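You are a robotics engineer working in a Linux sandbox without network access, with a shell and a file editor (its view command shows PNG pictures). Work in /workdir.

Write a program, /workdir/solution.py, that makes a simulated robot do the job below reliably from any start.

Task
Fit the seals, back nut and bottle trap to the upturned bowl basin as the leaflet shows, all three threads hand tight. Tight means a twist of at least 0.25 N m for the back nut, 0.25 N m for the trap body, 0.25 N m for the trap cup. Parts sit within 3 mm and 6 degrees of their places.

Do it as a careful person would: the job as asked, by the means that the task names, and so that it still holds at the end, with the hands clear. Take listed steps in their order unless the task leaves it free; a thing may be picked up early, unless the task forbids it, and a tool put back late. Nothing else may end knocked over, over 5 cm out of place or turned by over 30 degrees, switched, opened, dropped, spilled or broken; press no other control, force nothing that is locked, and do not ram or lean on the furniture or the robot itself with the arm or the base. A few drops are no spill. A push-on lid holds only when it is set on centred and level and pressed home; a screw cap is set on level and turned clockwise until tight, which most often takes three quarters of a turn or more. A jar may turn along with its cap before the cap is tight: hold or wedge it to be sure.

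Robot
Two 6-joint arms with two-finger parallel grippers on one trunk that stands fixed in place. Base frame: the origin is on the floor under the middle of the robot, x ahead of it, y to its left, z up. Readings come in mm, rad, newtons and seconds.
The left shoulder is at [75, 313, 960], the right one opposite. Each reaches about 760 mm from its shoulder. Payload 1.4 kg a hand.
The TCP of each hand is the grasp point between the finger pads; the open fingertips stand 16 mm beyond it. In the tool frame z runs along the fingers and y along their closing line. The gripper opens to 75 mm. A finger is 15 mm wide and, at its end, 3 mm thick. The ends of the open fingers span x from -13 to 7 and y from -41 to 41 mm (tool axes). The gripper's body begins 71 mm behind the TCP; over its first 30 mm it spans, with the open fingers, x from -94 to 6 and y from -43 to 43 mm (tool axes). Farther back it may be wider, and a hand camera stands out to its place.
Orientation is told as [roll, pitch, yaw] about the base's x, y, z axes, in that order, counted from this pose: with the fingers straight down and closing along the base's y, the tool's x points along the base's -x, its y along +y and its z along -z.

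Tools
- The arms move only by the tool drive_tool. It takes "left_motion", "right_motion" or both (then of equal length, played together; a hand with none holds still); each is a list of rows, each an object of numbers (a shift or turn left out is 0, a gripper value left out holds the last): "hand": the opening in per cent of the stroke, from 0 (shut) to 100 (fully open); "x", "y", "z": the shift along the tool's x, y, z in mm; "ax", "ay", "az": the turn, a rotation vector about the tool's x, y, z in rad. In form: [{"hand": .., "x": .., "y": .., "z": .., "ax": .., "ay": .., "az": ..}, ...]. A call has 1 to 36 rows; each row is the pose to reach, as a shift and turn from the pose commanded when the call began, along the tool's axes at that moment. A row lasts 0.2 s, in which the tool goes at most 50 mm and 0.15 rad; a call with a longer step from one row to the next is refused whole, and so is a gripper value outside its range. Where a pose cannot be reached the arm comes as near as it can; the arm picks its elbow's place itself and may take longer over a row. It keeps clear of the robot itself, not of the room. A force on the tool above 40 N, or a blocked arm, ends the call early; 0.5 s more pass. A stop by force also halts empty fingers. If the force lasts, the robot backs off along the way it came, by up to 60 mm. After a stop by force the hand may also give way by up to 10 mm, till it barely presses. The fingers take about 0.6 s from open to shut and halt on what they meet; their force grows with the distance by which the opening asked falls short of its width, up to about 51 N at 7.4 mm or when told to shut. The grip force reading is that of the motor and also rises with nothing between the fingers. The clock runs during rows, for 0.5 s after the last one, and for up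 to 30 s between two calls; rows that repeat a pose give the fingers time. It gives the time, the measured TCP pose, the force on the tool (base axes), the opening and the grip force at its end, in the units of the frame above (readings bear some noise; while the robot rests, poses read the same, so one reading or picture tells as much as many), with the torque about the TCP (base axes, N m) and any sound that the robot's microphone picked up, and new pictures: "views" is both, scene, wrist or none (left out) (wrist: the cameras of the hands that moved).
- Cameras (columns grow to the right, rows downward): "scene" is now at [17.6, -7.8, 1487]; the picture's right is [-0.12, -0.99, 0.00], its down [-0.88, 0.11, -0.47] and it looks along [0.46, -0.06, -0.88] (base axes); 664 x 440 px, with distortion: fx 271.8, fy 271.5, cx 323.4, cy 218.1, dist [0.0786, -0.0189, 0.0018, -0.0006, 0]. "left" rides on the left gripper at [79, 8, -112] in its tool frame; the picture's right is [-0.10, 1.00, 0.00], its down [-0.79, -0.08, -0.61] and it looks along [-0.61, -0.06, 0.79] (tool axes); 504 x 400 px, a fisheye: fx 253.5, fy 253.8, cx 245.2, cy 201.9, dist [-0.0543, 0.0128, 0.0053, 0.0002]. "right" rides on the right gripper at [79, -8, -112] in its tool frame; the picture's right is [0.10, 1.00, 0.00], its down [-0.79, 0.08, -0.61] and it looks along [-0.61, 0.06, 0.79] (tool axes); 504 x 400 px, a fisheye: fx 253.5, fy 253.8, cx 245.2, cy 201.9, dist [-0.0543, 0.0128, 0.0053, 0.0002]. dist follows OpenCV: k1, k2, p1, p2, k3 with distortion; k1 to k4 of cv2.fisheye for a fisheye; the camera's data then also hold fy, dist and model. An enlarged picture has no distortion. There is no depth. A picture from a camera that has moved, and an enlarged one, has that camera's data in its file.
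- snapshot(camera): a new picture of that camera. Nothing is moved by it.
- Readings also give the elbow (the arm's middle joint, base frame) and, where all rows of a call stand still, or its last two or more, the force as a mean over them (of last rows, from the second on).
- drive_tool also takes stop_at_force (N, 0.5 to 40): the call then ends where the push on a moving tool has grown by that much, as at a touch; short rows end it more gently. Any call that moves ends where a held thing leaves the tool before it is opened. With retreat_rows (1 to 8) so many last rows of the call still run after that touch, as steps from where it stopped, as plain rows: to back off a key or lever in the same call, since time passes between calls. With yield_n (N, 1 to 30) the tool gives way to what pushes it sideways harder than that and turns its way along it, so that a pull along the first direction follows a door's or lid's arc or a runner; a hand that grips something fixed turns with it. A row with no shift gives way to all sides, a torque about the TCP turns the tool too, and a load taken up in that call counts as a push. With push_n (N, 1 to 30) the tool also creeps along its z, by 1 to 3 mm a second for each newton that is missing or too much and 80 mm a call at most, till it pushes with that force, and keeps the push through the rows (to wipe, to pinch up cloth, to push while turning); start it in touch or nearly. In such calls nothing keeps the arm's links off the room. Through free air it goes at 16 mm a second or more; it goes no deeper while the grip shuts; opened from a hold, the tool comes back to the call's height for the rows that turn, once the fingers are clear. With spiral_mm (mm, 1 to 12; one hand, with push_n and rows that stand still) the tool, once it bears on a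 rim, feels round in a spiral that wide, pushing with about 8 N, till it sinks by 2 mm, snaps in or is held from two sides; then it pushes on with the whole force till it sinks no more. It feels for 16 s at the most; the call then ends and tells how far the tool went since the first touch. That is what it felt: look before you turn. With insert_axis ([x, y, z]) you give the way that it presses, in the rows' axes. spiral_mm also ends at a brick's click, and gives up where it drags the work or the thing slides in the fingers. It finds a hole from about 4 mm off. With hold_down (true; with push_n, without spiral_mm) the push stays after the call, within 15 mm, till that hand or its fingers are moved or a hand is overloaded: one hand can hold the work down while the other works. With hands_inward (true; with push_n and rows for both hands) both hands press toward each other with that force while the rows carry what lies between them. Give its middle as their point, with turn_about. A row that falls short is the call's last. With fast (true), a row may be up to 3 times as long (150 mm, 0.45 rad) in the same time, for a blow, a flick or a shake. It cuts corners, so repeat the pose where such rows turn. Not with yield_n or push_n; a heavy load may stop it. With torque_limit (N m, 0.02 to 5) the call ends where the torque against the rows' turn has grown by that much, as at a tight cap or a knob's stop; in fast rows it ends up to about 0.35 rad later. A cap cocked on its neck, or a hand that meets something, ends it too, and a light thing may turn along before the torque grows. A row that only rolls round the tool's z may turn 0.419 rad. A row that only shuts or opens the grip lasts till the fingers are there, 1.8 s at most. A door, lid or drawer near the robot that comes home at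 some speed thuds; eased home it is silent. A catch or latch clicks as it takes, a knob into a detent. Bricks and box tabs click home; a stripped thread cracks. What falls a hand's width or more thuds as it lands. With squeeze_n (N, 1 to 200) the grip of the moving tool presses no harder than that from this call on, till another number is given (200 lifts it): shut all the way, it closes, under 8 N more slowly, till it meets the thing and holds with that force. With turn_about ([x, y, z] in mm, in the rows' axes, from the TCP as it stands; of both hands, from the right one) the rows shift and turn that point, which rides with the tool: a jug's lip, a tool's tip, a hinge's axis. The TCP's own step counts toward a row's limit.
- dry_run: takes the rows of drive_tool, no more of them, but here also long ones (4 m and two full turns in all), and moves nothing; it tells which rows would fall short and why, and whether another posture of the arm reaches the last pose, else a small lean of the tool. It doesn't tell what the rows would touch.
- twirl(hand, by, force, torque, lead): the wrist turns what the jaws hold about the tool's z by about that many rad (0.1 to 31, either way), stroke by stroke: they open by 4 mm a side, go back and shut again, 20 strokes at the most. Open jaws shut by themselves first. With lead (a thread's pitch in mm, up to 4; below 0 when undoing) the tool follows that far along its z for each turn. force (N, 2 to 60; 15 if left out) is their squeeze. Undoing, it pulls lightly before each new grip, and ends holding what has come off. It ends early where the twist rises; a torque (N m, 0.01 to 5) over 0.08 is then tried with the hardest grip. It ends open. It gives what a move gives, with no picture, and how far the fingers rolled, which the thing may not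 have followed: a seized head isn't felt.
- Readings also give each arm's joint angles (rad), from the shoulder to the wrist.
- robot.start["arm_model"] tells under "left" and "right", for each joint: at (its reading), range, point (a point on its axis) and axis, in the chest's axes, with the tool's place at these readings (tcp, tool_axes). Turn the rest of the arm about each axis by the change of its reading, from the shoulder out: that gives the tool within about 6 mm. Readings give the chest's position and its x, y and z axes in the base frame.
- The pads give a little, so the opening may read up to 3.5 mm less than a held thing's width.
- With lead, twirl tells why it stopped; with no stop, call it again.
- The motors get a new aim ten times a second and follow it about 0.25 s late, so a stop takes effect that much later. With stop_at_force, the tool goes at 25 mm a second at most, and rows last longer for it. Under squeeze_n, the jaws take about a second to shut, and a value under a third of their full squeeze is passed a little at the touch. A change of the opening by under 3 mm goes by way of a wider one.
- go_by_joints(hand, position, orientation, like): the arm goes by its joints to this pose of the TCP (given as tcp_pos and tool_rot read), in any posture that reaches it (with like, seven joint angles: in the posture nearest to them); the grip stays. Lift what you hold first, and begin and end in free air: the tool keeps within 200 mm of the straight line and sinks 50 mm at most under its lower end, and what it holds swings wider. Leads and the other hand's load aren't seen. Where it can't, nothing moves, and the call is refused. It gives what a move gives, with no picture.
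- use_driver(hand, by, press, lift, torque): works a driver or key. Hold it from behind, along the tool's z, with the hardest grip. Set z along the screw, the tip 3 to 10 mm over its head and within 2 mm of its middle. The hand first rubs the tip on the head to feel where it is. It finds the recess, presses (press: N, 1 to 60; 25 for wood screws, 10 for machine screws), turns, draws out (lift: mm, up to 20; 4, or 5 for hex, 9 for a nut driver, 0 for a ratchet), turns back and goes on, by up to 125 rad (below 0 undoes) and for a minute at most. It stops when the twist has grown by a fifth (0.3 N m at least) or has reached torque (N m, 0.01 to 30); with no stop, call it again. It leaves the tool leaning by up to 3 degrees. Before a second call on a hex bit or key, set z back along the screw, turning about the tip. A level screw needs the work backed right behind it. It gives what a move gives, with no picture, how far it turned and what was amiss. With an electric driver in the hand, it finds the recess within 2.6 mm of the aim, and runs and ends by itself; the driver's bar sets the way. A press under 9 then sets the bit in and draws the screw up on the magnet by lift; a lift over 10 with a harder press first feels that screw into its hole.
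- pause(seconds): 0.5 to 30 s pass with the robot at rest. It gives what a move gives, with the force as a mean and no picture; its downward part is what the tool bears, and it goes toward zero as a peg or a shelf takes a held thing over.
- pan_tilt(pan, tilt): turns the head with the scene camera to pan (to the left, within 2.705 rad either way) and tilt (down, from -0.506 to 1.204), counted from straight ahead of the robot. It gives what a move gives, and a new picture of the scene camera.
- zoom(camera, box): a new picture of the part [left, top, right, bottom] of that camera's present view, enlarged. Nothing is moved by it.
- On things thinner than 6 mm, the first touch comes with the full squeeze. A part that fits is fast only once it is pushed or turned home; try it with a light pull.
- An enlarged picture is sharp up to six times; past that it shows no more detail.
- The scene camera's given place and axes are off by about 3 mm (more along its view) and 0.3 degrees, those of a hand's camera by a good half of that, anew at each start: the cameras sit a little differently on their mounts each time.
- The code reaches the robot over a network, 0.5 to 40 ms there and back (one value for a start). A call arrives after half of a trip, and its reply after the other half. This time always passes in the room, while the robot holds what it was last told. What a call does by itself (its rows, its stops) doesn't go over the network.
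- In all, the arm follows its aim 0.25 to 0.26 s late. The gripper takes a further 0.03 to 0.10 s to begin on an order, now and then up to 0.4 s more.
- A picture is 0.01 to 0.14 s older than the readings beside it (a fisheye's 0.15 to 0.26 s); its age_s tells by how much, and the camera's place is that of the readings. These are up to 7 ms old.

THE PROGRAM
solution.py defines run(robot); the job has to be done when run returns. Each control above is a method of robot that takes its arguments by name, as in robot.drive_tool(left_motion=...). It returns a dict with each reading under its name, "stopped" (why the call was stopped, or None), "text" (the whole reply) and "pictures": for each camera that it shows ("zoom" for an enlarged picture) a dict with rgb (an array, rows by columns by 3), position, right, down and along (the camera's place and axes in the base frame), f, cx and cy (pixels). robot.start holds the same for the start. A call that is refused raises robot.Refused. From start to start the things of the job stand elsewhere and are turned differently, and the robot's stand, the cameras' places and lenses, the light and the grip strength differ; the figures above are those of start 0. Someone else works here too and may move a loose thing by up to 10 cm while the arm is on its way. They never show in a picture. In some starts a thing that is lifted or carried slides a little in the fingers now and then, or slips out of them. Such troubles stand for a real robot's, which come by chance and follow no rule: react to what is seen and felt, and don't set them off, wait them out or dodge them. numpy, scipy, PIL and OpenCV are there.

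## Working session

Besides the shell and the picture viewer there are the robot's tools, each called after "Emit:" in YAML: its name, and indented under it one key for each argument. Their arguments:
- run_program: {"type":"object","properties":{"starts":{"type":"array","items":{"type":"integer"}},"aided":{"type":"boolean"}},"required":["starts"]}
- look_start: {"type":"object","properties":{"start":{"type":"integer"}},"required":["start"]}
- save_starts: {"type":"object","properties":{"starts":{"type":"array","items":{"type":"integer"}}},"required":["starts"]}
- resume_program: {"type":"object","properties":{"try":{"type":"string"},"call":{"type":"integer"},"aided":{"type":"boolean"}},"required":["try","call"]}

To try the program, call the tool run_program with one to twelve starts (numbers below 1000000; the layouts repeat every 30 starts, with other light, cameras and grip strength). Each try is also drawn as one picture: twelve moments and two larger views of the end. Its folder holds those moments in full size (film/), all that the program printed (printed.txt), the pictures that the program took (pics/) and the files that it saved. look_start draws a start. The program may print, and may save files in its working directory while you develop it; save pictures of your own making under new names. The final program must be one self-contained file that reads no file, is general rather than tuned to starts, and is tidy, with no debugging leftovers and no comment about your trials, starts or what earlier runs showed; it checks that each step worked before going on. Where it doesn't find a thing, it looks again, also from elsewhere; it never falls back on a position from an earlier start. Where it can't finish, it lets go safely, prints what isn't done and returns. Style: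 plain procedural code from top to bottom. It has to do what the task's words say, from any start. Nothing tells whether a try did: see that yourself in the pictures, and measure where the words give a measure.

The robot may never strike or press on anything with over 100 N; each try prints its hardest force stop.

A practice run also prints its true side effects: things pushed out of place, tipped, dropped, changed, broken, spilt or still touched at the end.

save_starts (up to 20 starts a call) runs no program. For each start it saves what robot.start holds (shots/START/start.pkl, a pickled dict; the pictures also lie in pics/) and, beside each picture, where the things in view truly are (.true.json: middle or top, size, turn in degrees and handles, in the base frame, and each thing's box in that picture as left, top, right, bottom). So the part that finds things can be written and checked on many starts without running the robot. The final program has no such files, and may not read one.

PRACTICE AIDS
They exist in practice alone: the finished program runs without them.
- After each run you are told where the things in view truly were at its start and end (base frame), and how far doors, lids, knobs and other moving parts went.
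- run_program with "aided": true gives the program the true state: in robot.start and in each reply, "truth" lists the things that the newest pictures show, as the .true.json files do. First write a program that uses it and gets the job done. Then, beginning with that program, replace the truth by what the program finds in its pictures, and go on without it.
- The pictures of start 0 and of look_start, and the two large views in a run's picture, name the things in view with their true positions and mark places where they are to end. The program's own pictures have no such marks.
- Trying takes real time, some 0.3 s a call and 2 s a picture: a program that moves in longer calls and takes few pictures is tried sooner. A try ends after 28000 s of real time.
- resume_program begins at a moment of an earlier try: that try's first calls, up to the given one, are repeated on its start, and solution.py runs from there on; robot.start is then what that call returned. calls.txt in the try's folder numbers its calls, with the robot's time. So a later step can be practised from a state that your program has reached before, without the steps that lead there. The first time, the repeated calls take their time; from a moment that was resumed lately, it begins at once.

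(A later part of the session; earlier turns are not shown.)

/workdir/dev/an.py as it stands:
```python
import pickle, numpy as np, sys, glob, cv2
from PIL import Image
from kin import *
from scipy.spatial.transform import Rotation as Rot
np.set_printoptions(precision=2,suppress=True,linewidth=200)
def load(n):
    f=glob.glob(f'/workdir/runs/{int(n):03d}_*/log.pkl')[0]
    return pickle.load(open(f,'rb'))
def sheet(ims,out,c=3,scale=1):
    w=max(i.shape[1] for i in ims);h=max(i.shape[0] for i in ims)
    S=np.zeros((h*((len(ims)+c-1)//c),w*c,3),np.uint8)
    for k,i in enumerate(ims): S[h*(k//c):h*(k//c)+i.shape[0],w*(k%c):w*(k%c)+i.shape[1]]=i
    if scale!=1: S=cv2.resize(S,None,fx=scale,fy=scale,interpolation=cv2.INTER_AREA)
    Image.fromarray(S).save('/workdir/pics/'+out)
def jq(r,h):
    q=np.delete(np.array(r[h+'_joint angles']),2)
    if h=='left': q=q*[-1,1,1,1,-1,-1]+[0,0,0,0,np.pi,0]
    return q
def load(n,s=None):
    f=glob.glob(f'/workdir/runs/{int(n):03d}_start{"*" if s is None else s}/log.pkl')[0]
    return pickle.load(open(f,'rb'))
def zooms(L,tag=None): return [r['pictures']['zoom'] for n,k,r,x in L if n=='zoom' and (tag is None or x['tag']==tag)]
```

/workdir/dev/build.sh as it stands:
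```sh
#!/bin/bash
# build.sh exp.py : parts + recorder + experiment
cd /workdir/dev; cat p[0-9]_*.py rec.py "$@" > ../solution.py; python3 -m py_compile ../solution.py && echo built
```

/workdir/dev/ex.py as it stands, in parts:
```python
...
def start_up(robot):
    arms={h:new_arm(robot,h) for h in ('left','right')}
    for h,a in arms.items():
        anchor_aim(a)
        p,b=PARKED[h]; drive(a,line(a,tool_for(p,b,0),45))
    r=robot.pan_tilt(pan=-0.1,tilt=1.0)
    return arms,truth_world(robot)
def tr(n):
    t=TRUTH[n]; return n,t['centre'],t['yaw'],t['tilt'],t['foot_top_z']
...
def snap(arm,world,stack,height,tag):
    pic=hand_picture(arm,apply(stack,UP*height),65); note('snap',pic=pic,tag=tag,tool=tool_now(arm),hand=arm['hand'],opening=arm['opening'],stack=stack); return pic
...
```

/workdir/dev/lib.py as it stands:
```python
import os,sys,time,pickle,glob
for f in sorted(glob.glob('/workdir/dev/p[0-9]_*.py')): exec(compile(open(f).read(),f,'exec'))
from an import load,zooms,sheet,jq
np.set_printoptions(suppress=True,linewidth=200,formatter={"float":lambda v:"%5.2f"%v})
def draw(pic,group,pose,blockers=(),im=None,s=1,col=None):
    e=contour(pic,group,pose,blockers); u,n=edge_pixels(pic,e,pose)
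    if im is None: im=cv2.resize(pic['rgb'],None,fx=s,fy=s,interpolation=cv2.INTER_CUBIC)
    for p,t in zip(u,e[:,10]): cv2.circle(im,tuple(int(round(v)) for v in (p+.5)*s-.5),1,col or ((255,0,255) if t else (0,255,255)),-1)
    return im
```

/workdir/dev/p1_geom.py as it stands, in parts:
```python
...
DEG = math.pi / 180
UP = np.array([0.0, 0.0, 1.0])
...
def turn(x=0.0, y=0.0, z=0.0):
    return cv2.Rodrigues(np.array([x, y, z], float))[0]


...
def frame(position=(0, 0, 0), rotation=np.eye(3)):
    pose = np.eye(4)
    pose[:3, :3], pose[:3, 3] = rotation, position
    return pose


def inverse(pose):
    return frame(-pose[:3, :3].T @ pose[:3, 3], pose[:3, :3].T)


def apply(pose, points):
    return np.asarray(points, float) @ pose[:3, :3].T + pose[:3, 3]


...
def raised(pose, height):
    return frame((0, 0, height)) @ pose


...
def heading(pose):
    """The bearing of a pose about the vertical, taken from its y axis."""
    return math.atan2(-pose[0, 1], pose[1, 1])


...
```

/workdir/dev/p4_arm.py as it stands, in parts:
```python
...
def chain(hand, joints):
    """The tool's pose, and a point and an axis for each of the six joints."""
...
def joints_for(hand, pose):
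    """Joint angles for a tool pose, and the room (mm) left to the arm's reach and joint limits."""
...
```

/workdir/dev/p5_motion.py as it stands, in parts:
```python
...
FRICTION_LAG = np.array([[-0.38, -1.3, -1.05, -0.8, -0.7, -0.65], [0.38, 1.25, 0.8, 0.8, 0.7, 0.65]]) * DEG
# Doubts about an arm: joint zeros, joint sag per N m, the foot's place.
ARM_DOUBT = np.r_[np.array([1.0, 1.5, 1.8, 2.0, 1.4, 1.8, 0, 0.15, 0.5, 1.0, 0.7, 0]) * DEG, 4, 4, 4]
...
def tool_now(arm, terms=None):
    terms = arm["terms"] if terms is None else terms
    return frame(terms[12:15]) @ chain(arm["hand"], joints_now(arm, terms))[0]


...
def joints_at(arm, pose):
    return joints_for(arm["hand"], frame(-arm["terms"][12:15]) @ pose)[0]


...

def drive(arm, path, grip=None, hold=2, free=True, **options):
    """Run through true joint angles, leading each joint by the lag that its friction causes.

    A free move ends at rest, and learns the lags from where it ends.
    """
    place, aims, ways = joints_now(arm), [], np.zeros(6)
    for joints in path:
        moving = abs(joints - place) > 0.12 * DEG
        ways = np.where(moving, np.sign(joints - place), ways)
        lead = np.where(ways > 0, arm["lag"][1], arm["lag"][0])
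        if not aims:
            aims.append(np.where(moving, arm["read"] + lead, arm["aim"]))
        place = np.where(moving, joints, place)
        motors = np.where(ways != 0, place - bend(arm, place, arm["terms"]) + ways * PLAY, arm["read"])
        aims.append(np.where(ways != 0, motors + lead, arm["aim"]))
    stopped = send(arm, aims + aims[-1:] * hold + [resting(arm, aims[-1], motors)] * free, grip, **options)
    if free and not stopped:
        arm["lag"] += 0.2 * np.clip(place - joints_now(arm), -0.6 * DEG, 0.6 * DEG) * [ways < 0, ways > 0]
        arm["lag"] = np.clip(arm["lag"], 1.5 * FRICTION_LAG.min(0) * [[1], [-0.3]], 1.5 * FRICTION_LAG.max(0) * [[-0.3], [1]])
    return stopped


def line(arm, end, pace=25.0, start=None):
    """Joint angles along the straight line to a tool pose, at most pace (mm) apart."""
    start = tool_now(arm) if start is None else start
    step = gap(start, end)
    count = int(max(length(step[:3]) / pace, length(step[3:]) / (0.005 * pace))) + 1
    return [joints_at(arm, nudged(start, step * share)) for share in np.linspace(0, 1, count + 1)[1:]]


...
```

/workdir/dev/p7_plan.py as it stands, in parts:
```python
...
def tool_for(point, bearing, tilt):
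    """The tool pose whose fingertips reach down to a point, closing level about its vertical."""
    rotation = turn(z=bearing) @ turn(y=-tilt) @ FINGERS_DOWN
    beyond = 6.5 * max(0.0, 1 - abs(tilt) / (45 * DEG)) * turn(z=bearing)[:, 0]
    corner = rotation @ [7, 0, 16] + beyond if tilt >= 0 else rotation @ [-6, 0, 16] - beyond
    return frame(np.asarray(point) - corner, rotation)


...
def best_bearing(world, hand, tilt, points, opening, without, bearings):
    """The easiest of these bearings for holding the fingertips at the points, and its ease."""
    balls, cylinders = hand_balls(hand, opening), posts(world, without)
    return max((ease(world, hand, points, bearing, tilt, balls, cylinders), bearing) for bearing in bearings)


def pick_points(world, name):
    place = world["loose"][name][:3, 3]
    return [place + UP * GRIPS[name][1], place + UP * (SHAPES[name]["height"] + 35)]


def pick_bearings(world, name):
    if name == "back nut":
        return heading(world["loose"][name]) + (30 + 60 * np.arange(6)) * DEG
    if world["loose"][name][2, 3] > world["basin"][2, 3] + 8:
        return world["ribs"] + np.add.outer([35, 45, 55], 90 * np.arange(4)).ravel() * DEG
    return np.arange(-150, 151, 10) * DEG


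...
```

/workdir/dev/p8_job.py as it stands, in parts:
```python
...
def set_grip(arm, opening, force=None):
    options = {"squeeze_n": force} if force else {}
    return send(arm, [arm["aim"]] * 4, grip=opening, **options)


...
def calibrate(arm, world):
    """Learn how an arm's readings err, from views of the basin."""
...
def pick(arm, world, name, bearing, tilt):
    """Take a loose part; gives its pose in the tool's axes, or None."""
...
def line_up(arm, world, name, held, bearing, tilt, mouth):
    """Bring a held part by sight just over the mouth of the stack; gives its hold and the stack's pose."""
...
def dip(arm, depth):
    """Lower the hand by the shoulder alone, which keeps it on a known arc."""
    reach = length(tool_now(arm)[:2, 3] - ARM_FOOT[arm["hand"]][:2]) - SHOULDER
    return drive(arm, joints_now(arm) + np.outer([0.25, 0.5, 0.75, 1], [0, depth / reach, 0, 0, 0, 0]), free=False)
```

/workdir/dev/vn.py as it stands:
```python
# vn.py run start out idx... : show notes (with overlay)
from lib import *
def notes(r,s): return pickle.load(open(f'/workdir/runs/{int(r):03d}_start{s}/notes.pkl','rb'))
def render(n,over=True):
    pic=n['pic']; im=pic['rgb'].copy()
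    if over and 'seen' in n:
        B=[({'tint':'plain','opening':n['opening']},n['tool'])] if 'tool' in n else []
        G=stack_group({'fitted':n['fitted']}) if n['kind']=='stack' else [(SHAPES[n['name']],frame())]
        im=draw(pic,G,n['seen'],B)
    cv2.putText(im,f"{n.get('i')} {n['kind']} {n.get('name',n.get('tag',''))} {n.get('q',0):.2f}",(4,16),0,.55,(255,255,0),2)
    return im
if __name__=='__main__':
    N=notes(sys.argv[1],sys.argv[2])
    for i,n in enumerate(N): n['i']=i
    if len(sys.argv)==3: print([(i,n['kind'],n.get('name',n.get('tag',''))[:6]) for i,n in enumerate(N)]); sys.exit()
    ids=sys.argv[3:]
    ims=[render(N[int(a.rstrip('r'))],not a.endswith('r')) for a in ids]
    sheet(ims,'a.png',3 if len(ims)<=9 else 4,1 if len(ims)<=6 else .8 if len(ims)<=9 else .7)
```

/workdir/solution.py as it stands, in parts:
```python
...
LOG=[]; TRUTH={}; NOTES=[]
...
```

View /workdir/pics/a.png

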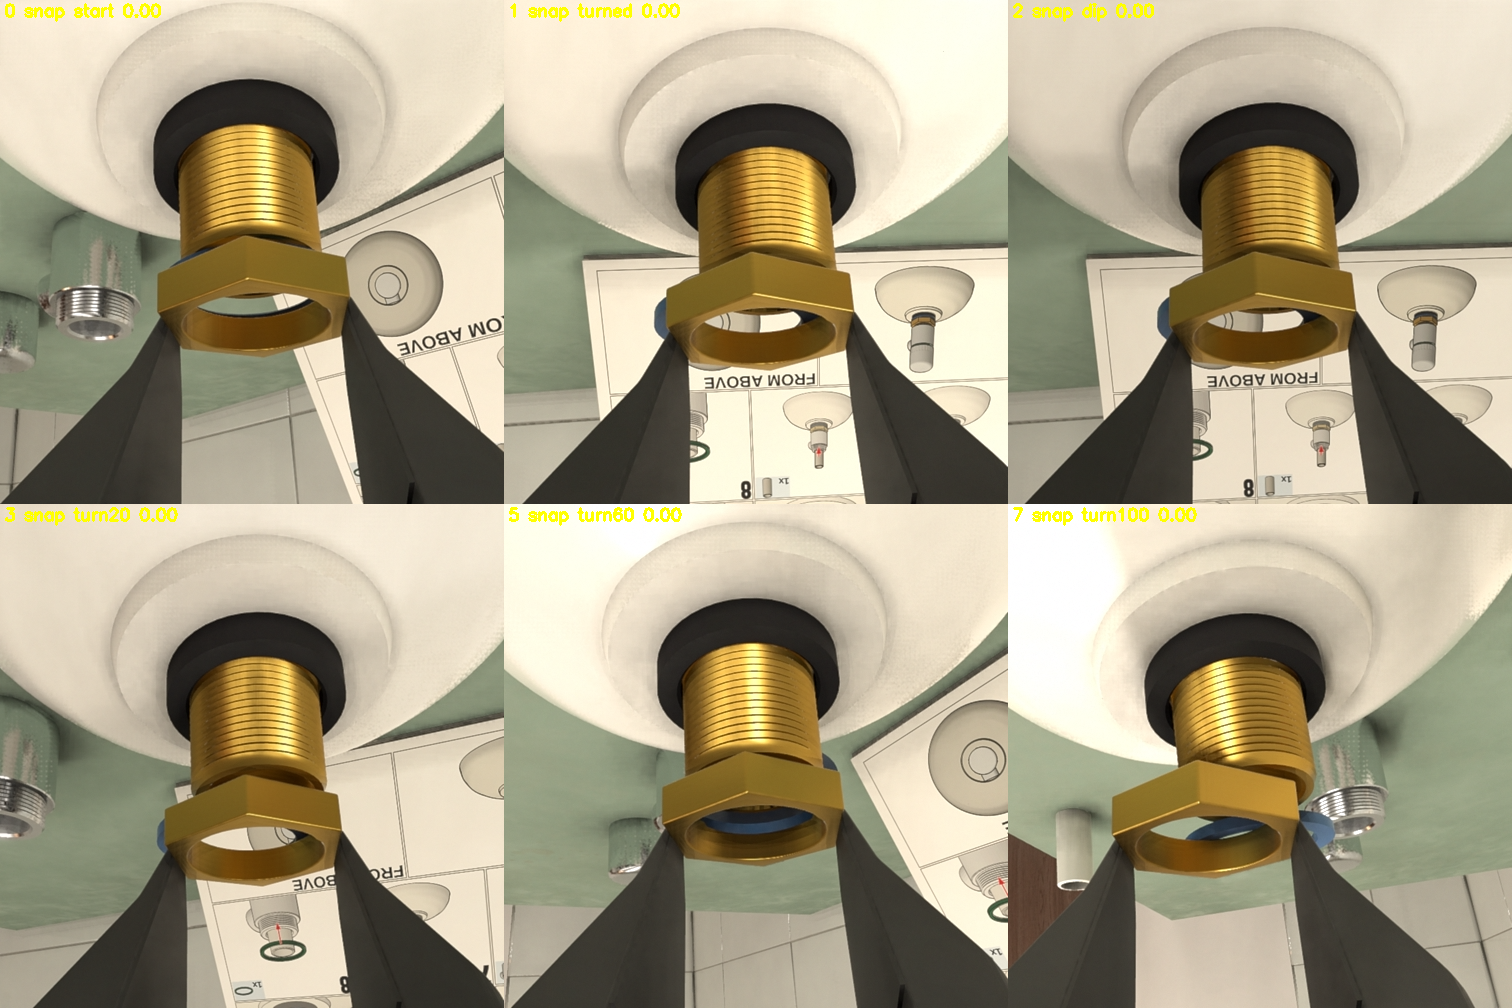

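```bash
cd /workdir/dev; cat dims.py; python3 vn.py 13 7; python3 vn.py 13 3;  python3 vn.py 12 7; python3 vn.py 9 0
```

```text
exec(open('p1_geom.py').read()); exec(open('p2_shapes.py').read()); exec(open('p3_vision.py').read())
from an import load,zooms,sheet
import sys,time
np.set_printoptions(precision=2,suppress=True,linewidth=200)
I4=np.eye(4)
def dome(d):
    from scipy.interpolate import CubicSpline
    A=np.radians([0,8,16,26,38,50,60]); rr=CubicSpline(A,[118]+[d[f'r{i}'] for i in range(1,7)])
    return [(rr(a)*math.cos(a),rr(a)*math.sin(a),-1,0.4) for a in np.radians(np.linspace(0,57,16))]
MK={
'slip washer':(dict(ri=22.2,h=4),lambda d:[(ring('blue',d['ri'],28.5,d['h']),I4)],740),
'cup seal':(dict(ri=23.5,h=4),lambda d:[(ring('green',d['ri'],27.5,d['h']),I4)],740),
'thick seal':(dict(ri=21.4,h=8.5,c=1.),lambda d:[(lathe('black',[(d['ri'],0,1,0),(28.5,0,1,1),(28.5,d['h'],1,0),(d['ri']+d['c'],d['h'],0,0),(d['ri'],d['h']-d['c'],1,0)]),I4)],725),
'stepped washer':(dict(ri=12,zf=7,rs=15.5),lambda d:[(lathe('red',[(d['ri'],0,1,0),(d['rs'],0,1,1),(d['rs'],d['zf'],0,0),(20.5,d['zf'],1,1),(20.5,11,1,0),(d['ri'],11,1,0)]),I4)],740),
'back nut':(dict(ri=21.2,h=12),lambda d:[(lathe('brass',[(d['ri'],0,1,0),(29.4,0,0,0),(29.4,d['h'],0,0),(d['ri'],d['h'],1,0)],25.5),I4)],725),
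'dip tube':(dict(ri=12,h=62),lambda d:[(ring('plain',d['ri'],14.5,d['h']),I4)],725),
'trap cup':(dict(f=5,h=53,rb=28.5),lambda d:[(lathe('plain',[(24,0,0,0),(d['rb'],0,1,1),(d['rb'],20,0,1)]+[(28.5-d['f']+d['f']*math.cos(a),d['h']-d['f']+d['f']*math.sin(a),1,0) for a in np.radians([15,45,75])]+[(0,d['h'],0,0),(0,50,0,0),(24,50,0,0)]),I4)],725),
'trap body':(dict(zs=50,rt=23,rb=15.1,c=1.5,ct=1.4,h=66),lambda d:[(lathe('plain',[(21,0,0,0),(27.5,0,1,1),(27.5,d['zs']-.5,1,0),(d['rt'],d['zs'],0,1),(d['rt'],d['h']-d['ct'],0,0),(d['rt']-d['ct'],d['h'],1,0),(d['rb']+d['c'],d['h'],1,0),(d['rb'],d['h']-d['c'],1,0),(d['rb'],20,0,0),(21,20,0,0)]),I4)],725),
'bowl basin':(dict(ro=20.9,ri=16.4,c=1.2,ci=1.,h=40.3,rb=43.5,hb=9,r1=117,r2=112,r3=102,r4=90,r5=80,r6=74),lambda d:[(lathe('brass',[(d['ri'],0,0,0),(d['ro'],0,1,1),(d['ro'],d['h']-d['c'],0.5,0),(d['ro']-d['c'],d['h'],1,0),(d['ri']+d['ci'],d['h'],0,0),(d['ri'],d['h']-d['ci'],1,0)]),frame((0,0,-d['h']))),
   (lathe('plain',[(0,0,0,0),(d['rb'],0,0.6,0),(d['rb'],d['hb'],1,0),(0,d['hb'],0,0)]),frame((0,0,-d['h']-d['hb']))),
   (lathe('white',[(0,0,0,0)]+dome(d)+[(0,64,0,0)]),frame((0,0,-114)))],839)}
def draw(pic,group,pose,blockers=(),im=None,s=1):
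    e=contour(pic,group,pose,blockers); u,n=edge_pixels(pic,e,pose)
    if im is None: im=cv2.resize(pic['rgb'],None,fx=s,fy=s,interpolation=cv2.INTER_CUBIC)
    for p,t in zip(u,e[:,10]): cv2.circle(im,tuple(int(round(v)) for v in (p+.5)*s-.5),1,(255,0,255) if t else (0,255,255),-1)
    return im
def data(name,scene=False):
    out=[]
    for s in [0,3,7,17,18,20,23,29]:
        L=load(7,s); T={}
        for n,k,r,x in L:
            for t in r.get('truth',[]): T[t['name']]=t
        for n,k,r,x in L:
            if n=='zoom' and x['tag']==name and (k['camera']=='scene')==scene: out.append((s,r['pictures']['zoom'],T[name],k['camera']))
    return out
if __name__=='__main__':
  ims=[]
  for name in sys.argv[1:]:
    d,mk,z=MK[name]; DD=data(name)
    if name=='bowl basin': DD=DD[::5]+data(name,True)*2
    fits=[]; t0=time.time()
    for s,pic,t,h in DD:
        g=frame([*t['centre'][:2],z]); p,q,F=locate(pic,mk(d),g,22,6*DEG if h!='scene' else .3*DEG,spin=30*DEG if name=='back nut' else 0); fits.append([pic,g,p,q])
    print(name,'time',round((time.time()-t0)/len(DD),2),'q',np.array([f[3] for f in fits]))
    keys=list(d)
    for it in range(8):
        # joint linear step on the dimensions with the poses eliminated
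        A=np.zeros((len(keys),)*2); b=np.zeros(len(keys)); G=mk(d); 
        G2=[mk({**d,k:d[k]+(0.05 if k!='n' else 0.005)}) for k in keys]
        for f in fits:
            pic,g,p,q=f; p,q,F=refine(pic,G,p,g,np.array([20,20,20,.1,.1,.5] if pic['position'][2]<1400 else [3,3,3,.005,.005,.1]),()); f[2:]=p,q
            if q<0.45: continue
            e=contour(pic,G,p); u,n=edge_pixels(pic,e,p)
            off,cl=measure_edges(cv2.GaussianBlur(pic['rgb'].astype(np.float32),(0,0),.8),e,u,n,4 if it<3 else 2)
            J=[((project(pic,apply(nudged(p,dl),e[:,:3]))-u)*n).sum(1)/dl.max() for dl in np.eye(6)*.002]
            for k,g2 in zip(keys,G2):
                e2=contour(pic,g2,p); u2,n2=edge_pixels(pic,e2,p); j=((e2[None,:,:3]-e[:,None,:3])**2).sum(2).argmin(1)
                v=((u2[j]-u)*n).sum(1)/(0.05 if k!='n' else 0.005); v[length(e2[j,:3]-e[:,:3])>1.5]=0; v[abs(v)>(8 if k!='n' else 100)]=0; J.append(v)
            J=np.array(J).T; w=cl*e[:,9]/(1+(off/1.5)**2); H=J.T@(J*w[:,None])+np.eye(J.shape[1])*1e-3; r=J.T@(w*off)
            X=np.linalg.solve(H[:6,:6],np.c_[H[:6,6:],r[:6]]); A+=H[6:,6:]-H[6:,:6]@X[:,:-1]; b+=r[6:]-H[6:,:6]@X[:,-1]
        st=np.linalg.solve(A+np.eye(len(keys))*10,b); d={k:round(float(d[k]+v),2) for k,v in zip(keys,st)}
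    print('  ',d,'q',np.array([f[3] for f in fits]))
    o=np.argsort([f[3] for f in fits])
    for i in (o[0],o[1],o[len(o)//2],len(o)-1): ims.append(draw(fits[i][0],mk(d),fits[i][2]))
  sheet(ims,'a.png',4)
[(0, 'stack', ''), (1, 'stack', ''), (2, 'stack', ''), (3, 'part', 'thick '), (4, 'part', 'thick '), (5, 'held', 'thick '), (6, 'stack', ''), (7, 'held', 'thick '), (8, 'stack', ''), (9, 'held', 'thick '), (10, 'stack', ''), (11, 'held', 'thick '), (12, 'stack', ''), (13, 'held', 'thick '), (14, 'stack', ''), (15, 'held', 'thick '), (16, 'snap', 'thick '), (17, 'snap', 'thick '), (18, 'snap', 'thick '), (19, 'part', 'slip w'), (20, 'part', 'slip w'), (21, 'held', 'slip w'), (22, 'stack', ''), (23, 'held', 'slip w'), (24, 'stack', ''), (25, 'held', 'slip w'), (26, 'stack', ''), (27, 'held', 'slip w'), (28, 'stack', ''), (29, 'held', 'slip w'), (30, 'snap', 'slip w'), (31, 'snap', 'slip w'), (32, 'snap', 'slip w'), (33, 'part', 'back n'), (34, 'part', 'back n'), (35, 'held', 'back n'), (36, 'stack', ''), (37, 'held', 'back n'), (38, 'stack', ''), (39, 'held', 'back n'), (40, 'stack', ''), (41, 'held', 'back n'), (42, 'state', '')]
[(0, 'stack', ''), (1, 'stack', ''), (2, 'stack', ''), (3, 'part', 'thick '), (4, 'part', 'thick '), (5, 'held', 'thick '), (6, 'stack', ''), (7, 'held', 'thick '), (8, 'stack', ''), (9, 'held', 'thick '), (10, 'snap', 'thick '), (11, 'snap', 'thick '), (12, 'snap', 'thick '), (13, 'stack', ''), (14, 'stack', ''), (15, 'stack', ''), (16, 'part', 'slip w'), (17, 'part', 'slip w'), (18, 'held', 'slip w'), (19, 'stack', ''), (20, 'held', 'slip w'), (21, 'stack', ''), (22, 'held', 'slip w'), (23, 'stack', ''), (24, 'held', 'slip w'), (25, 'stack', ''), (26, 'held', 'slip w'), (27, 'stack', ''), (28, 'held', 'slip w'), (29, 'stack', ''), (30, 'held',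 'slip w'), (31, 'snap', 'slip w'), (32, 'snap', 'slip w')]
[(0, 'shot', 'c'), (1, 'shot', 'moved'), (2, 'shot', '0.5'), (3, 'shot', '0'), (4, 'shot', '-0.3'), (5, 'shot', '-0.6'), (6, 'shot', '0'), (7, 'shot', 'moved'), (8, 'shot', '0.5'), (9, 'shot', '0'), (10, 'shot', '-0.3'), (11, 'shot', '-0.6'), (12, 'shot', '0'), (13, 'shot', 'pulse'), (14, 'shot', 'pulse'), (15, 'shot', 'pulse'), (16, 'shot', 'pulse'), (17, 'shot', 'pulse'), (18, 'shot', 'pulse'), (19, 'shot', 'pulse'), (20, 'shot', 'c'), (21, 'shot', 'moved'), (22, 'shot', '0.5'), (23, 'shot', '0'), (24, 'shot', '-0.3'), (25, 'shot', '-0.6'), (26, 'shot', '0'), (27, 'shot', 'moved'), (28, 'shot', '0.5'), (29, 'shot', '0'), (30, 'shot', '-0.3'), (31, 'shot', '-0.6'), (32, 'shot', '0'), (33, 'shot', 'pulse'), (34, 'shot', 'pulse'), (35, 'shot', 'pulse'), (36, 'shot', 'pulse'), (37, 'shot', 'pulse'), (38, 'shot', 'pulse'), (39, 'shot', 'pulse'), (40, 'shot', 'c'), (41, 'shot', 'moved'), (42, 'shot', '0.5'), (43, 'shot', '0'), (44, 'shot', '-0.3'), (45, 'shot', '-0.6'), (46, 'shot', '0'), (47, 'shot', 'moved'), (48, 'shot', '0.5'), (49, 'shot', '0'), (50, 'shot', '-0.3'), (51, 'shot', '-0.6'), (52, 'shot', '0'), (53, 'shot', 'pulse'), (54, 'shot', 'pulse'), (55, 'shot', 'pulse'), (56, 'shot', 'pulse'), (57, 'shot', 'pulse'), (58, 'shot', 'pulse'), (59, 'shot', 'pulse'), (60, 'shot', 'c'), (61, 'shot', 'moved'), (62, 'shot', '0.5'), (63, 'shot', '0'), (64, 'shot', '-0.3'), (65, 'shot', '-0.6'), (66, 'shot', '0'), (67, 'shot', 'moved'), (68, 'shot', '0.5'), (69, 'shot', '0'), (70, 'shot', '-0.3'), (71, 'shot', '-0.6'), (72, 'shot', '0'), (73, 'shot', 'pulse'), (74, 'shot', 'pulse'), (75, 'shot', 'pulse'), (76, 'shot', 'pulse'), (77, 'shot', 'pulse'), (78, 'shot', 'pulse'), (79, 'shot', 'pulse')]
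[(0, 'pulse', ''), (1, 'pulse', ''), (2, 'pulse', ''), (3, 'pulse', ''), (4, 'pulse', ''), (5, 'pulse', ''), (6, 'pulse', ''), (7, 'pulse', ''), (8, 'pulse', ''), (9, 'pulse', ''), (10, 'pulse', ''), (11, 'pulse', ''), (12, 'pulse', ''), (13, 'pulse', ''), (14, 'pulse', ''), (15, 'pulse', ''), (16, 'pulse', ''), (17, 'pulse', ''), (18, 'pulse', ''), (19, 'pulse', ''), (20, 'pulse', ''), (21, 'pulse', ''), (22, 'pulse', ''), (23, 'pulse', ''), (24, 'pulse', ''), (25, 'pulse', ''), (26, 'pulse', ''), (27, 'pulse', ''), (28, 'pulse', ''), (29, 'pulse', ''), (30, 'pulse', ''), (31, 'pulse', ''), (32, 'pulse', ''), (33, 'pulse', ''), (34, 'pulse', ''), (35, 'pulse', ''), (36, 'pulse', ''), (37, 'pulse', ''), (38, 'pulse', ''), (39, 'pulse', ''), (40, 'pulse', ''), (41, 'pulse', ''), (42, 'pulse', ''), (43, 'pulse', ''), (44, 'pulse', ''), (45, 'pulse', ''), (46, 'pulse', ''), (47, 'pulse', ''), (48, 'pulse', ''), (49, 'pulse', ''), (50, 'pulse', ''), (51, 'pulse', ''), (52, 'pulse', ''), (53, 'pulse', ''), (54, 'pulse', ''), (55, 'pulse', ''), (56, 'pulse', ''), (57, 'pulse', ''), (58, 'pulse', ''), (59, 'pulse', ''), (60, 'pulse', ''), (61, 'pulse', ''), (62, 'pulse', ''), (63, 'pulse', ''), (64, 'pulse', ''), (65, 'pulse', ''), (66, 'pulse', ''), (67, 'pulse', ''), (68, 'pulse', ''), (69, 'pulse', ''), (70, 'pulse', ''), (71, 'pulse', ''), (72, 'pulse', ''), (73, 'pulse', ''), (74, 'pulse', ''), (75, 'pulse', ''), (76, 'pulse', ''), (77, 'pulse', ''), (78, 'pulse', ''), (79, 'pulse', ''), (80, 'pulse', ''), (81, 'pulse', ''), (82, 'pulse', ''), (83, 'pulse', ''), (84, 'pulse', ''), (85, 'pulse', ''), (86, 'pulse', ''), (87, 'pulse', ''), (88, 'pulse', ''), (89, 'pulse', ''), (90, 'pulse', ''), (91, 'pulse', ''), (92, 'pulse', ''), (93, 'pulse', ''), (94, 'pulse', ''), (95,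 'pulse', ''), (96, 'pulse', ''), (97, 'pulse', ''), (98, 'pulse', ''), (99, 'pulse', ''), (100, 'pulse', ''), (101, 'pulse', ''), (102, 'pulse', ''), (103, 'pulse', ''), (104, 'pulse', ''), (105, 'pulse', ''), (106, 'pulse', ''), (107, 'pulse', ''), (108, 'pulse', ''), (109, 'pulse', ''), (110, 'pulse', ''), (111, 'pulse', ''), (112, 'pulse', ''), (113, 'pulse', ''), (114, 'pulse', ''), (115, 'pulse', ''), (116, 'pulse', ''), (117, 'pulse', ''), (118, 'pulse', ''), (119, 'pulse', ''), (120, 'pulse', ''), (121, 'pulse', ''), (122, 'pulse', ''), (123, 'pulse', ''), (124, 'pulse', ''), (125, 'pulse', ''), (126, 'pulse', ''), (127, 'pulse', ''), (128, 'pulse', ''), (129, 'pulse', ''), (130, 'pulse', ''), (131, 'pulse', ''), (132, 'pulse', ''), (133, 'pulse', ''), (134, 'pulse', ''), (135, 'pulse', ''), (136, 'pulse', ''), (137, 'pulse', ''), (138, 'pulse', ''), (139, 'pulse', ''), (140, 'pulse', ''), (141, 'pulse', ''), (142, 'pulse', ''), (143, 'pulse', ''), (144, 'pulse', ''), (145, 'pulse', ''), (146, 'pulse', ''), (147, 'pulse', ''), (148, 'pulse', ''), (149, 'pulse', ''), (150, 'pulse', ''), (151, 'pulse', ''), (152, 'pulse', ''), (153, 'pulse', ''), (154, 'pulse', ''), (155, 'pulse', ''), (156, 'pulse', ''), (157, 'pulse', ''), (158, 'pulse', ''), (159, 'pulse', ''), (160, 'pulse', ''), (161, 'pulse', ''), (162, 'pulse', ''), (163, 'pulse', ''), (164, 'pulse', ''), (165, 'pulse', ''), (166, 'pulse', ''), (167, 'pulse', ''), (168, 'pulse', ''), (169, 'pulse', ''), (170, 'pulse', ''), (171, 'pulse', ''), (172, 'pulse', ''), (173, 'pulse', ''), (174, 'pulse', ''), (175, 'pulse', ''), (176, 'pulse', ''), (177, 'pulse', ''), (178, 'pulse', ''), (179, 'pulse', '')]
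```

```bash
cd /workdir/dev; rm -f ../pics/a.png; python3 vn.py 13 7 2 28 40 2r 32r 40r
```

```text
(no output)
```

View /workdir/pics/a.png

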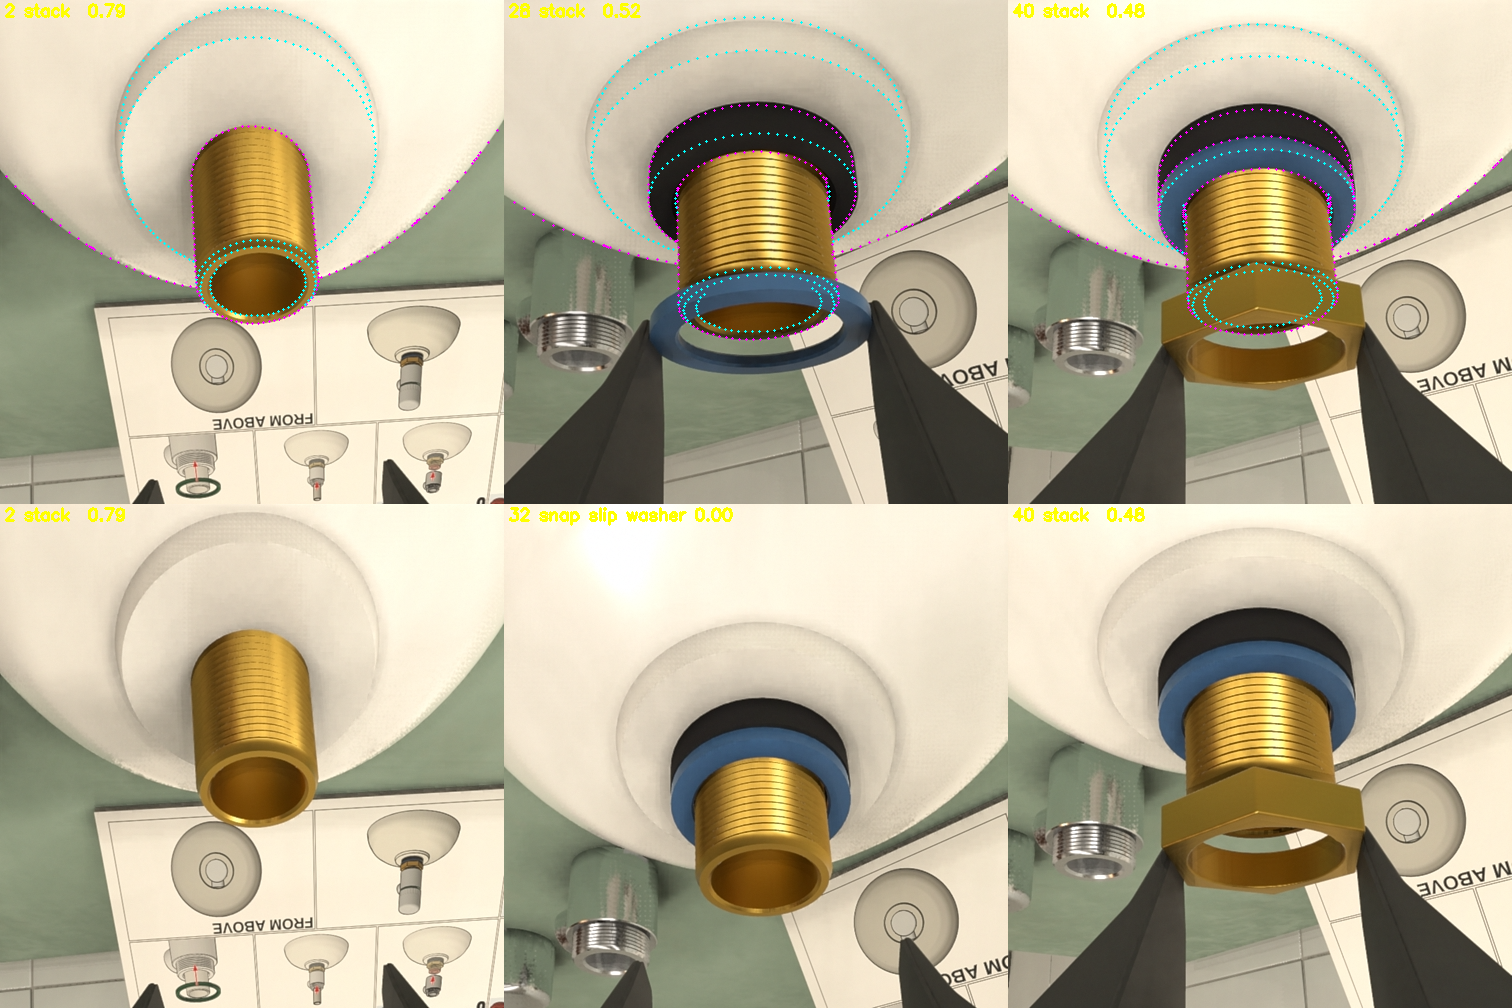

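```bash
cd /workdir/dev; python3 - <<'E'
import re
s=open('p5_motion.py').read()
s=s.replace('''def drive(arm, path, grip=None, hold=2, free=True, **options):''','''def push_lead(arm, joints, force, twist=0.0):
    """The lead of the aim that makes the fingertips press down with a force (N) and twist clockwise (N m)."""
    tool, points, axes = chain(arm["hand"], joints)
    return ((np.cross(apply(tool, (0, 0, 10)) - points, -UP * force / 1000) - UP * twist) * axes).sum(1) / STIFFNESS


def drive(arm, path, grip=None, hold=2, free=True, press=0.0, **options):''')
s=s.replace('''        aims.append(np.where(ways != 0, motors + lead, arm["aim"]))
''','''        aims.append(np.where(ways != 0, motors + lead, aims[0]) + push_lead(arm, place, press))
''')
s=s.replace('''# Doubts about''','''STIFFNESS = np.array([80.0, 80.0, 80.0, 10.0, 10.0, 10.0])
# Doubts about''')
open('p5_motion.py','w').write(s)
s=open('rec.py').read()
s+='''
LAGS=[]
_take=take_readings
def take_readings(arm,reply):
    _take(arm,reply); h=arm['hand']
    NOTES.append(dict(kind='lag',call=len(LOG)-1,hand=h,aim=arm['aim'],read=arm['read'],F=reply[h+'_force'],M=reply[h+'_ft_torque'],stopped=reply.get('stopped')))
'''
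open('rec.py','w').write(s)
s=open('vn.py').read()
s=s.replace("def notes(r,s): return pickle.load(open(f'/workdir/runs/{int(r):03d}_start{s}/notes.pkl','rb'))","def notes(r,s,lag=False): return [n for n in pickle.load(open(f'/workdir/runs/{int(r):03d}_start{s}/notes.pkl','rb')) if (n['kind']=='lag')==lag]")
s=s.replace("print([(i,n['kind'],n.get('name',n.get('tag',''))[:6]) for i,n in enumerate(N)])","print(' '.join(f\"{i}{n['kind'][:2]}:{n.get('name',n.get('tag',''))[:7]}\" for i,n in enumerate(N)))")
open('vn.py','w').write(s)
E
cat > e6.py <<'E'
def spun(pose,axis,angle):
    return frame(axis)@frame((0,0,0),turn(z=angle))@frame(-axis)@pose
def stroke_range(world,hand,tilt,h):
    B=np.arange(-170,171,5); ok=[b for b in B if joints_for(hand,tool_for(world['basin'][:3,3]+UP*h,b*DEG,tilt))[1]>20]
    return (min(ok)*DEG,max(ok)*DEG) if ok else (0,0)
def main(robot):
    arms,world=start_up(robot); name='back nut'; mouth=114; tilt=45*DEG; hand='left'; arm=arms[hand]
    e,bearing=best_bearing(world,hand,tilt,pick_points(world,name),75,[name],pick_bearings(world,name))
    lo,hi=stroke_range(world,hand,tilt,mouth+25); print(e,np.degrees([bearing,lo,hi]))
    calibrate(arm,world)
    held=pick(arm,world,name,bearing,tilt)
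    held,stack=line_up(arm,world,name,held,hi,tilt,mouth)
    print('=====')
    def where(): return (inverse(stack)@tool_now(arm)@held)[:3,3]-UP*mouth
    def rep(tag):
        snap(arm,world,stack,mouth,tag); print(tag,where(),round(np.degrees(heading(tool_now(arm))),1),*tr(name)[1:],TRUTH['bowl basin']['yaw'],arm['reply'].get('sound',''),np.degrees(arm['aim']-arm['read']).round(1))
    rep('start')
    dip(arm,8); rep('dip')
    t0=tool_now(arm); axis=(t0@held)[:3,3]
    drive(arm,[joints_at(arm,raised(t0,-2))]*2,free=False,press=3); rep('press')
    t0=tool_now(arm); axis=(t0@held)[:3,3]
    for a in range(0,int(np.degrees(hi-lo))-20,30):
        drive(arm,[joints_at(arm,spun(t0,axis,-b*DEG)) for b in range(a+3,a+31,3)],free=False,press=3); rep(f'turn{a+30}')
    set_grip(arm,75); rep('open')
    drive(arm,line(arm,raised(tool_now(arm),30),10)); rep('up')
    print(arm['reply']['text'][:200],TRUTH['bowl basin'])
E
./build.sh ex.py e6.py
```

```text
built
```

Emit:
run_program:
  starts: [7,0]
  aided: true

```text
start 7: the program ran to its end; ended at 103 s after 60 calls; force stops 0; side effects: none; picture: runs/015_start7/film.png
truly, at the start (base frame, mm): thick seal middle [674.0, 319.0, 729.0], turned 10.0 degrees; slip washer middle [469.0, 308.0, 742.0], turned -86.0 degrees; stepped washer middle [473.0, 233.0, 745.0], turned -86.0 degrees; dip tube middle [364.0, -259.0, 756.0], turned 67.0 degrees; cup seal middle [478.0, 158.0, 742.0], turned -86.0 degrees; back nut middle [376.0, 229.0, 731.0], turned 11.0 degrees; trap body middle [578.0, -234.0, 758.0], turned 170.0 degrees; trap cup middle [571.0, -371.0, 751.0], turned -106.0 degrees; bowl basin middle [535.0, -50.0, 782.0], turned -90.0 degrees; washer board middle [473.0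, 233.0, 732.0], turned -86.0 degrees
truly, at the end (base frame, mm): thick seal middle [674.0, 319.0, 729.0], turned 10.0 degrees; stepped washer middle [473.0, 233.0, 745.0], turned -86.0 degrees; dip tube middle [364.0, -259.0, 756.0], turned 67.0 degrees; cup seal middle [478.0, 158.0, 742.0], turned -86.0 degrees; back nut middle [533.0, -48.0, 824.0], turned -110.0 degrees; trap body middle [578.0, -234.0, 758.0], turned 170.0 degrees; trap cup middle [571.0, -371.0, 751.0], turned -106.0 degrees; bowl basin middle [533.0, -48.0, 782.0], turned -90.0 degrees; leaflet middle [801.0, 18.0, 858.0], turned -96.0 degrees; washer board middle [473.0, 233.0, 732.0], turned -86.0 degrees
0.7299661328154115 [ 41. -85.  10.]
  fingers [-1.09 -1.03  1.28] 0.9436138290187832
  stack [  0.51 -14.7    5.22] [-3.08 -0.09] 0.78
  stack [-6.48 -0.26 -1.32] [0.19 1.32] 0.68
  stack [ 0.69 -0.23  1.5 ] [-0.42 -0.21] 0.8
  part back nut [-1.87  3.33  0.27] [ 0.46  0.07 -0.51] 0.94
  part back nut [ 0.38 -0.65  0.24] [-0.07 -0.03  0.07] 0.74
  grip 50.0 34.4 [-0.73  0.37  0.13]
  held [ 0.21  0.09 -0.01] [-0.08 -0.5  -0.02] 0.73 50.0
  stack [0.64 0.6  1.4 ] [-0.45  0.05] 0.71
  held [ 0.45 -0.   -0.7 ] [0.01 0.5  0.09] 0.8 50.0
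  miss [  4.25   1.85 -13.04] [-0.7  -1.48  0.69] 27
  stack [-0.61 -0.03 -0.29] [ 0.2  -0.13] 0.66
  held [-0.01 -0.04 -0.04] [ 0.04 -0.11  0.05] 0.73 50.0
  miss [-1.44  0.44 -1.78] [ 0.11  0.21 -0.06] 39
  stack [-0.51  0.05 -0.51] [0.   0.12] 0.67
  held [ 0.    0.04 -0.05] [0.1  0.01 0.09] 0.74 50.0
  miss [-0.22 -0.25 -1.11] [ 0.07 -0.28  0.08] 46
=====
start [ 0.84 -0.36  5.24] 9.9 [537.0, -50.0, 849.0] -20.0 1 [843.0, 855.0] -90.0  [ 0.1  0.3 -0.4 -0.6 -0.5 -0.2]
dip [-0.24 -0.48  1.3 ] 9.8 [537.0, -50.0, 845.0] -20.0 0 [839.0, 851.0] -90.0  [ 0.2  1.5 -0.4 -0.6 -0.5 -0.2]
press [0.29 0.18 0.03] 10.0 [537.0, -50.0, 845.0] -20.0 0 [839.0, 851.0] -90.0  [ 0.2  2.8  1.2  0.5  0.6 -0.2]
turn30 [ -0.94   0.41 -18.52] -19.9 [535.0, -50.0, 825.0] -50.0 0 [819.0, 831.0] -90.0  [ 0.2 -2.3  1.4  2.2  0.6  1.1]
turn60 [ -2.53   0.8  -19.76] -49.3 [534.0, -49.0, 824.0] -80.0 0 [818.0, 831.0] -90.0  [ 0.6  0.5 -0.8  4.4  1.1  1.3]
turn90 [ -2.84   2.05 -19.87] -79.1 [533.0, -48.0, 824.0] -109.0 0 [818.0, 830.0] -90.0  [ 0.9  1.2 -1.7  3.9  1.8  1.1]
open [ -6.62   8.93 -17.98] -79.3 [533.0, -48.0, 824.0] -110.0 0 [818.0, 830.0] -90.0  [ 0.2  1.1 -0.6  0.8  0.8  0.6]
up [-5.62  8.07 11.84] -79.4 [533.0, -48.0, 824.0] -110.0 0 [818.0, 830.0] -90.0  [ 0.2 -0.7 -0.7  0.6  0.2  0.3]
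t: 103.2
left_tcp_pos: [527.5, -38.5, 874.9]
left_tool_rot: [-0.087, -0.747, -1.272]
left_force: [-5.4, 2.5, -2.1]
left_ft_torque: [-0.01, -0.08, 0.03]
left_gripper_width: 75.2
left_finger_force: 0.1
 {'name': 'bowl basin', 'centre': [533.0, -48.0, 782.0], 'size': [236.0, 236.0, 114.0], 'yaw': -90.0, 'tilt': 0, 'foot_top_z': [725.0, 839.0]}

start 0: the program ran to its end; ended at 156 s after 101 calls; force stops 0; side effects: none; picture: runs/015_start0/film.png
truly, at the start (base frame, mm): thick seal middle [587.0, 323.0, 729.0], turned 126.0 degrees; slip washer middle [470.0, 298.0, 742.0], turned -93.0 degrees; stepped washer middle [465.0, 223.0, 745.0], turned -93.0 degrees; dip tube middle [515.0, -248.0, 756.0], turned 88.0 degrees; cup seal middle [461.0, 148.0, 742.0], turned -93.0 degrees; back nut middle [639.0, 197.0, 731.0], turned 86.0 degrees; trap body middle [376.0, -239.0, 758.0], turned -27.0 degrees; trap cup middle [466.0, -437.0, 751.0], turned 5.0 degrees; bowl basin middle [535.0, -50.0, 782.0], turned -90.0 degrees; washer board middle [465.0, 223.0, 732.0], turned -93.0 degrees
truly, at the end (base frame, mm): slip washer middle [470.0, 298.0, 742.0], turned -93.0 degrees; stepped washer middle [465.0, 223.0, 745.0], turned -93.0 degrees; dip tube middle [515.0, -248.0, 756.0], turned 88.0 degrees; cup seal middle [461.0, 148.0, 742.0], turned -93.0 degrees; back nut middle [535.0, -50.0, 824.0], turned 72.0 degrees; trap body middle [376.0, -239.0, 758.0], turned -27.0 degrees; trap cup middle [466.0, -437.0, 751.0], turned 5.0 degrees; bowl basin middle [535.0, -50.0, 782.0], turned -90.0 degrees; leaflet middle [803.0, -38.0, 858.0], turned -84.0 degrees; washer board middle [465.0, 223.0, 732.0], turned -93.0 degrees
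] [ 0.67 -0.89] 0.76
  stack [ 4.29 -1.99  1.68] [-0.4 -1.3] 0.7
  stack [-2.32 -0.37 -0.03] [0.05 0.49] 0.79
  part back nut [-1.32  1.05 -1.9 ] [ 0.46 -0.15  0.24] 0.92
  part back nut [-0.03 -0.27  0.44] [-0.24 -0.03  0.13] 0.83
  grip 50.0 33.9 [-0.53 -0.16 -1.14]
  held [ 1.52  0.01 -1.23] [-0.18  1.1  -0.26] 0.68 50.0
  stack [0.41 0.38 1.23] [-0.12 -0.01] 0.67
  held [-0.26  0.   -0.12] [ 0.03 -0.63  0.11] 0.8 50.0
  miss [ 9.99  0.62 -3.27] [-1.56 -1.27  0.88] 28
  stack [-0.22  0.39 -0.67] [0.06 0.01] 0.67
  held [ 0.02 -0.02  0.02] [0.01 0.01 0.15] 0.76 50.0
  miss [1.43 3.13 0.25] [ 0.34 -0.49  0.3 ] 40
  stack [0.93 0.91 0.74] [-0.01  0.  ] 0.67
  held [-0.01 -0.04  0.02] [0.11 0.02 0.08] 0.77 50.0
  miss [1.2  1.08 0.84] [-0.12 -0.4   0.02] 47
  stack [-0.33 -1.95  0.66] [-0.1  -0.15] 0.68
  held [-0.09  0.01  0.13] [ 0.09 -0.02  0.05] 0.79 50.0
  miss [-0.57 -1.64  1.81] [-0.61  0.23 -0.46] 55
  stack [ 0.15  1.12 -0.62] [0.07 0.11] 0.66
  held [ 0.06 -0.04 -0.11] [ 0.09 -0.01  0.08] 0.75 50.0
  miss [ 2.36  1.36 -0.47] [ 0.34 -0.64  0.32] 66
  stack [0.69 0.42 0.82] [ 0.04 -0.13] 0.7
  held [ 0.03  0.01 -0.05] [-0.01 -0.05  0.02] 0.76 50.0
  miss [1.7  0.81 3.08] [ 0.08 -0.53 -0.15] 77
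=====
start [-0.29 -0.36  4.45] 10.4 [537.0, -50.0, 849.0] 160.0 0 [843.0, 855.0] -90.0  [ 0.1 -0.6 -0.1 -0.6 -0.5  0.1]
dip [-0.77 -0.15 -1.75] 10.4 [536.0, -50.0, 844.0] 160.0 0 [838.0, 851.0] -90.0  [ 0.1  1.1  0.6 -1.  -0.5  0.1]
press [ -2.71  -0.03 -15.35] 10.4 [535.0, -49.0, 829.0] 160.0 1 [823.0, 836.0] -90.0  [0.2 1.1 1.1 1.2 0.5 0.2]
turn30 [ -2.51   0.32 -21.24] -19.0 [535.0, -50.0, 825.0] 131.0 0 [819.0, 831.0] -90.0  [ 0.2 -0.9  1.4  1.8  1.1  1.2]
turn60 [ -2.56  -0.16 -22.7 ] -48.9 [535.0, -50.0, 824.0] 101.0 0 [818.0, 830.0] -90.0  [ 0.3  1.6 -0.5  4.   0.6  1.4]
turn90 [ -2.47  -0.05 -22.89] -78.4 [535.0, -50.0, 824.0] 72.0 0 [818.0, 830.0] -90.0  [ 0.4  2.  -1.1  4.   0.3  2. ]
open [-13.63   7.21 -34.17] -79.2 [535.0, -50.0, 824.0] 72.0 0 [818.0, 830.0] -90.0  [ 0.4  1.3 -1.   0.8  0.3  0.8]
up [-13.6    7.38  -8.22] -79.5 [535.0, -50.0, 824.0] 72.0 0 [818.0, 830.0] -90.0  [ 0.2 -1.  -0.8  0.6  0.2  0. ]
t: 156.2
left_tcp_pos: [526.0, -40.7, 854.9]
left_tool_rot: [0.014, -0.754, -1.438]
left_force: [0.6, -1.6, -1.3]
left_ft_torque: [-0.01, -0.01, 0.0]
left_gripper_width: 75.0
left_finger_force: 0.1
le {'name': 'bowl basin', 'centre': [535.0, -50.0, 782.0], 'size': [236.0, 236.0, 114.0], 'yaw': -90.0, 'tilt': 0, 'foot_top_z': [725.0, 839.0]}
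```

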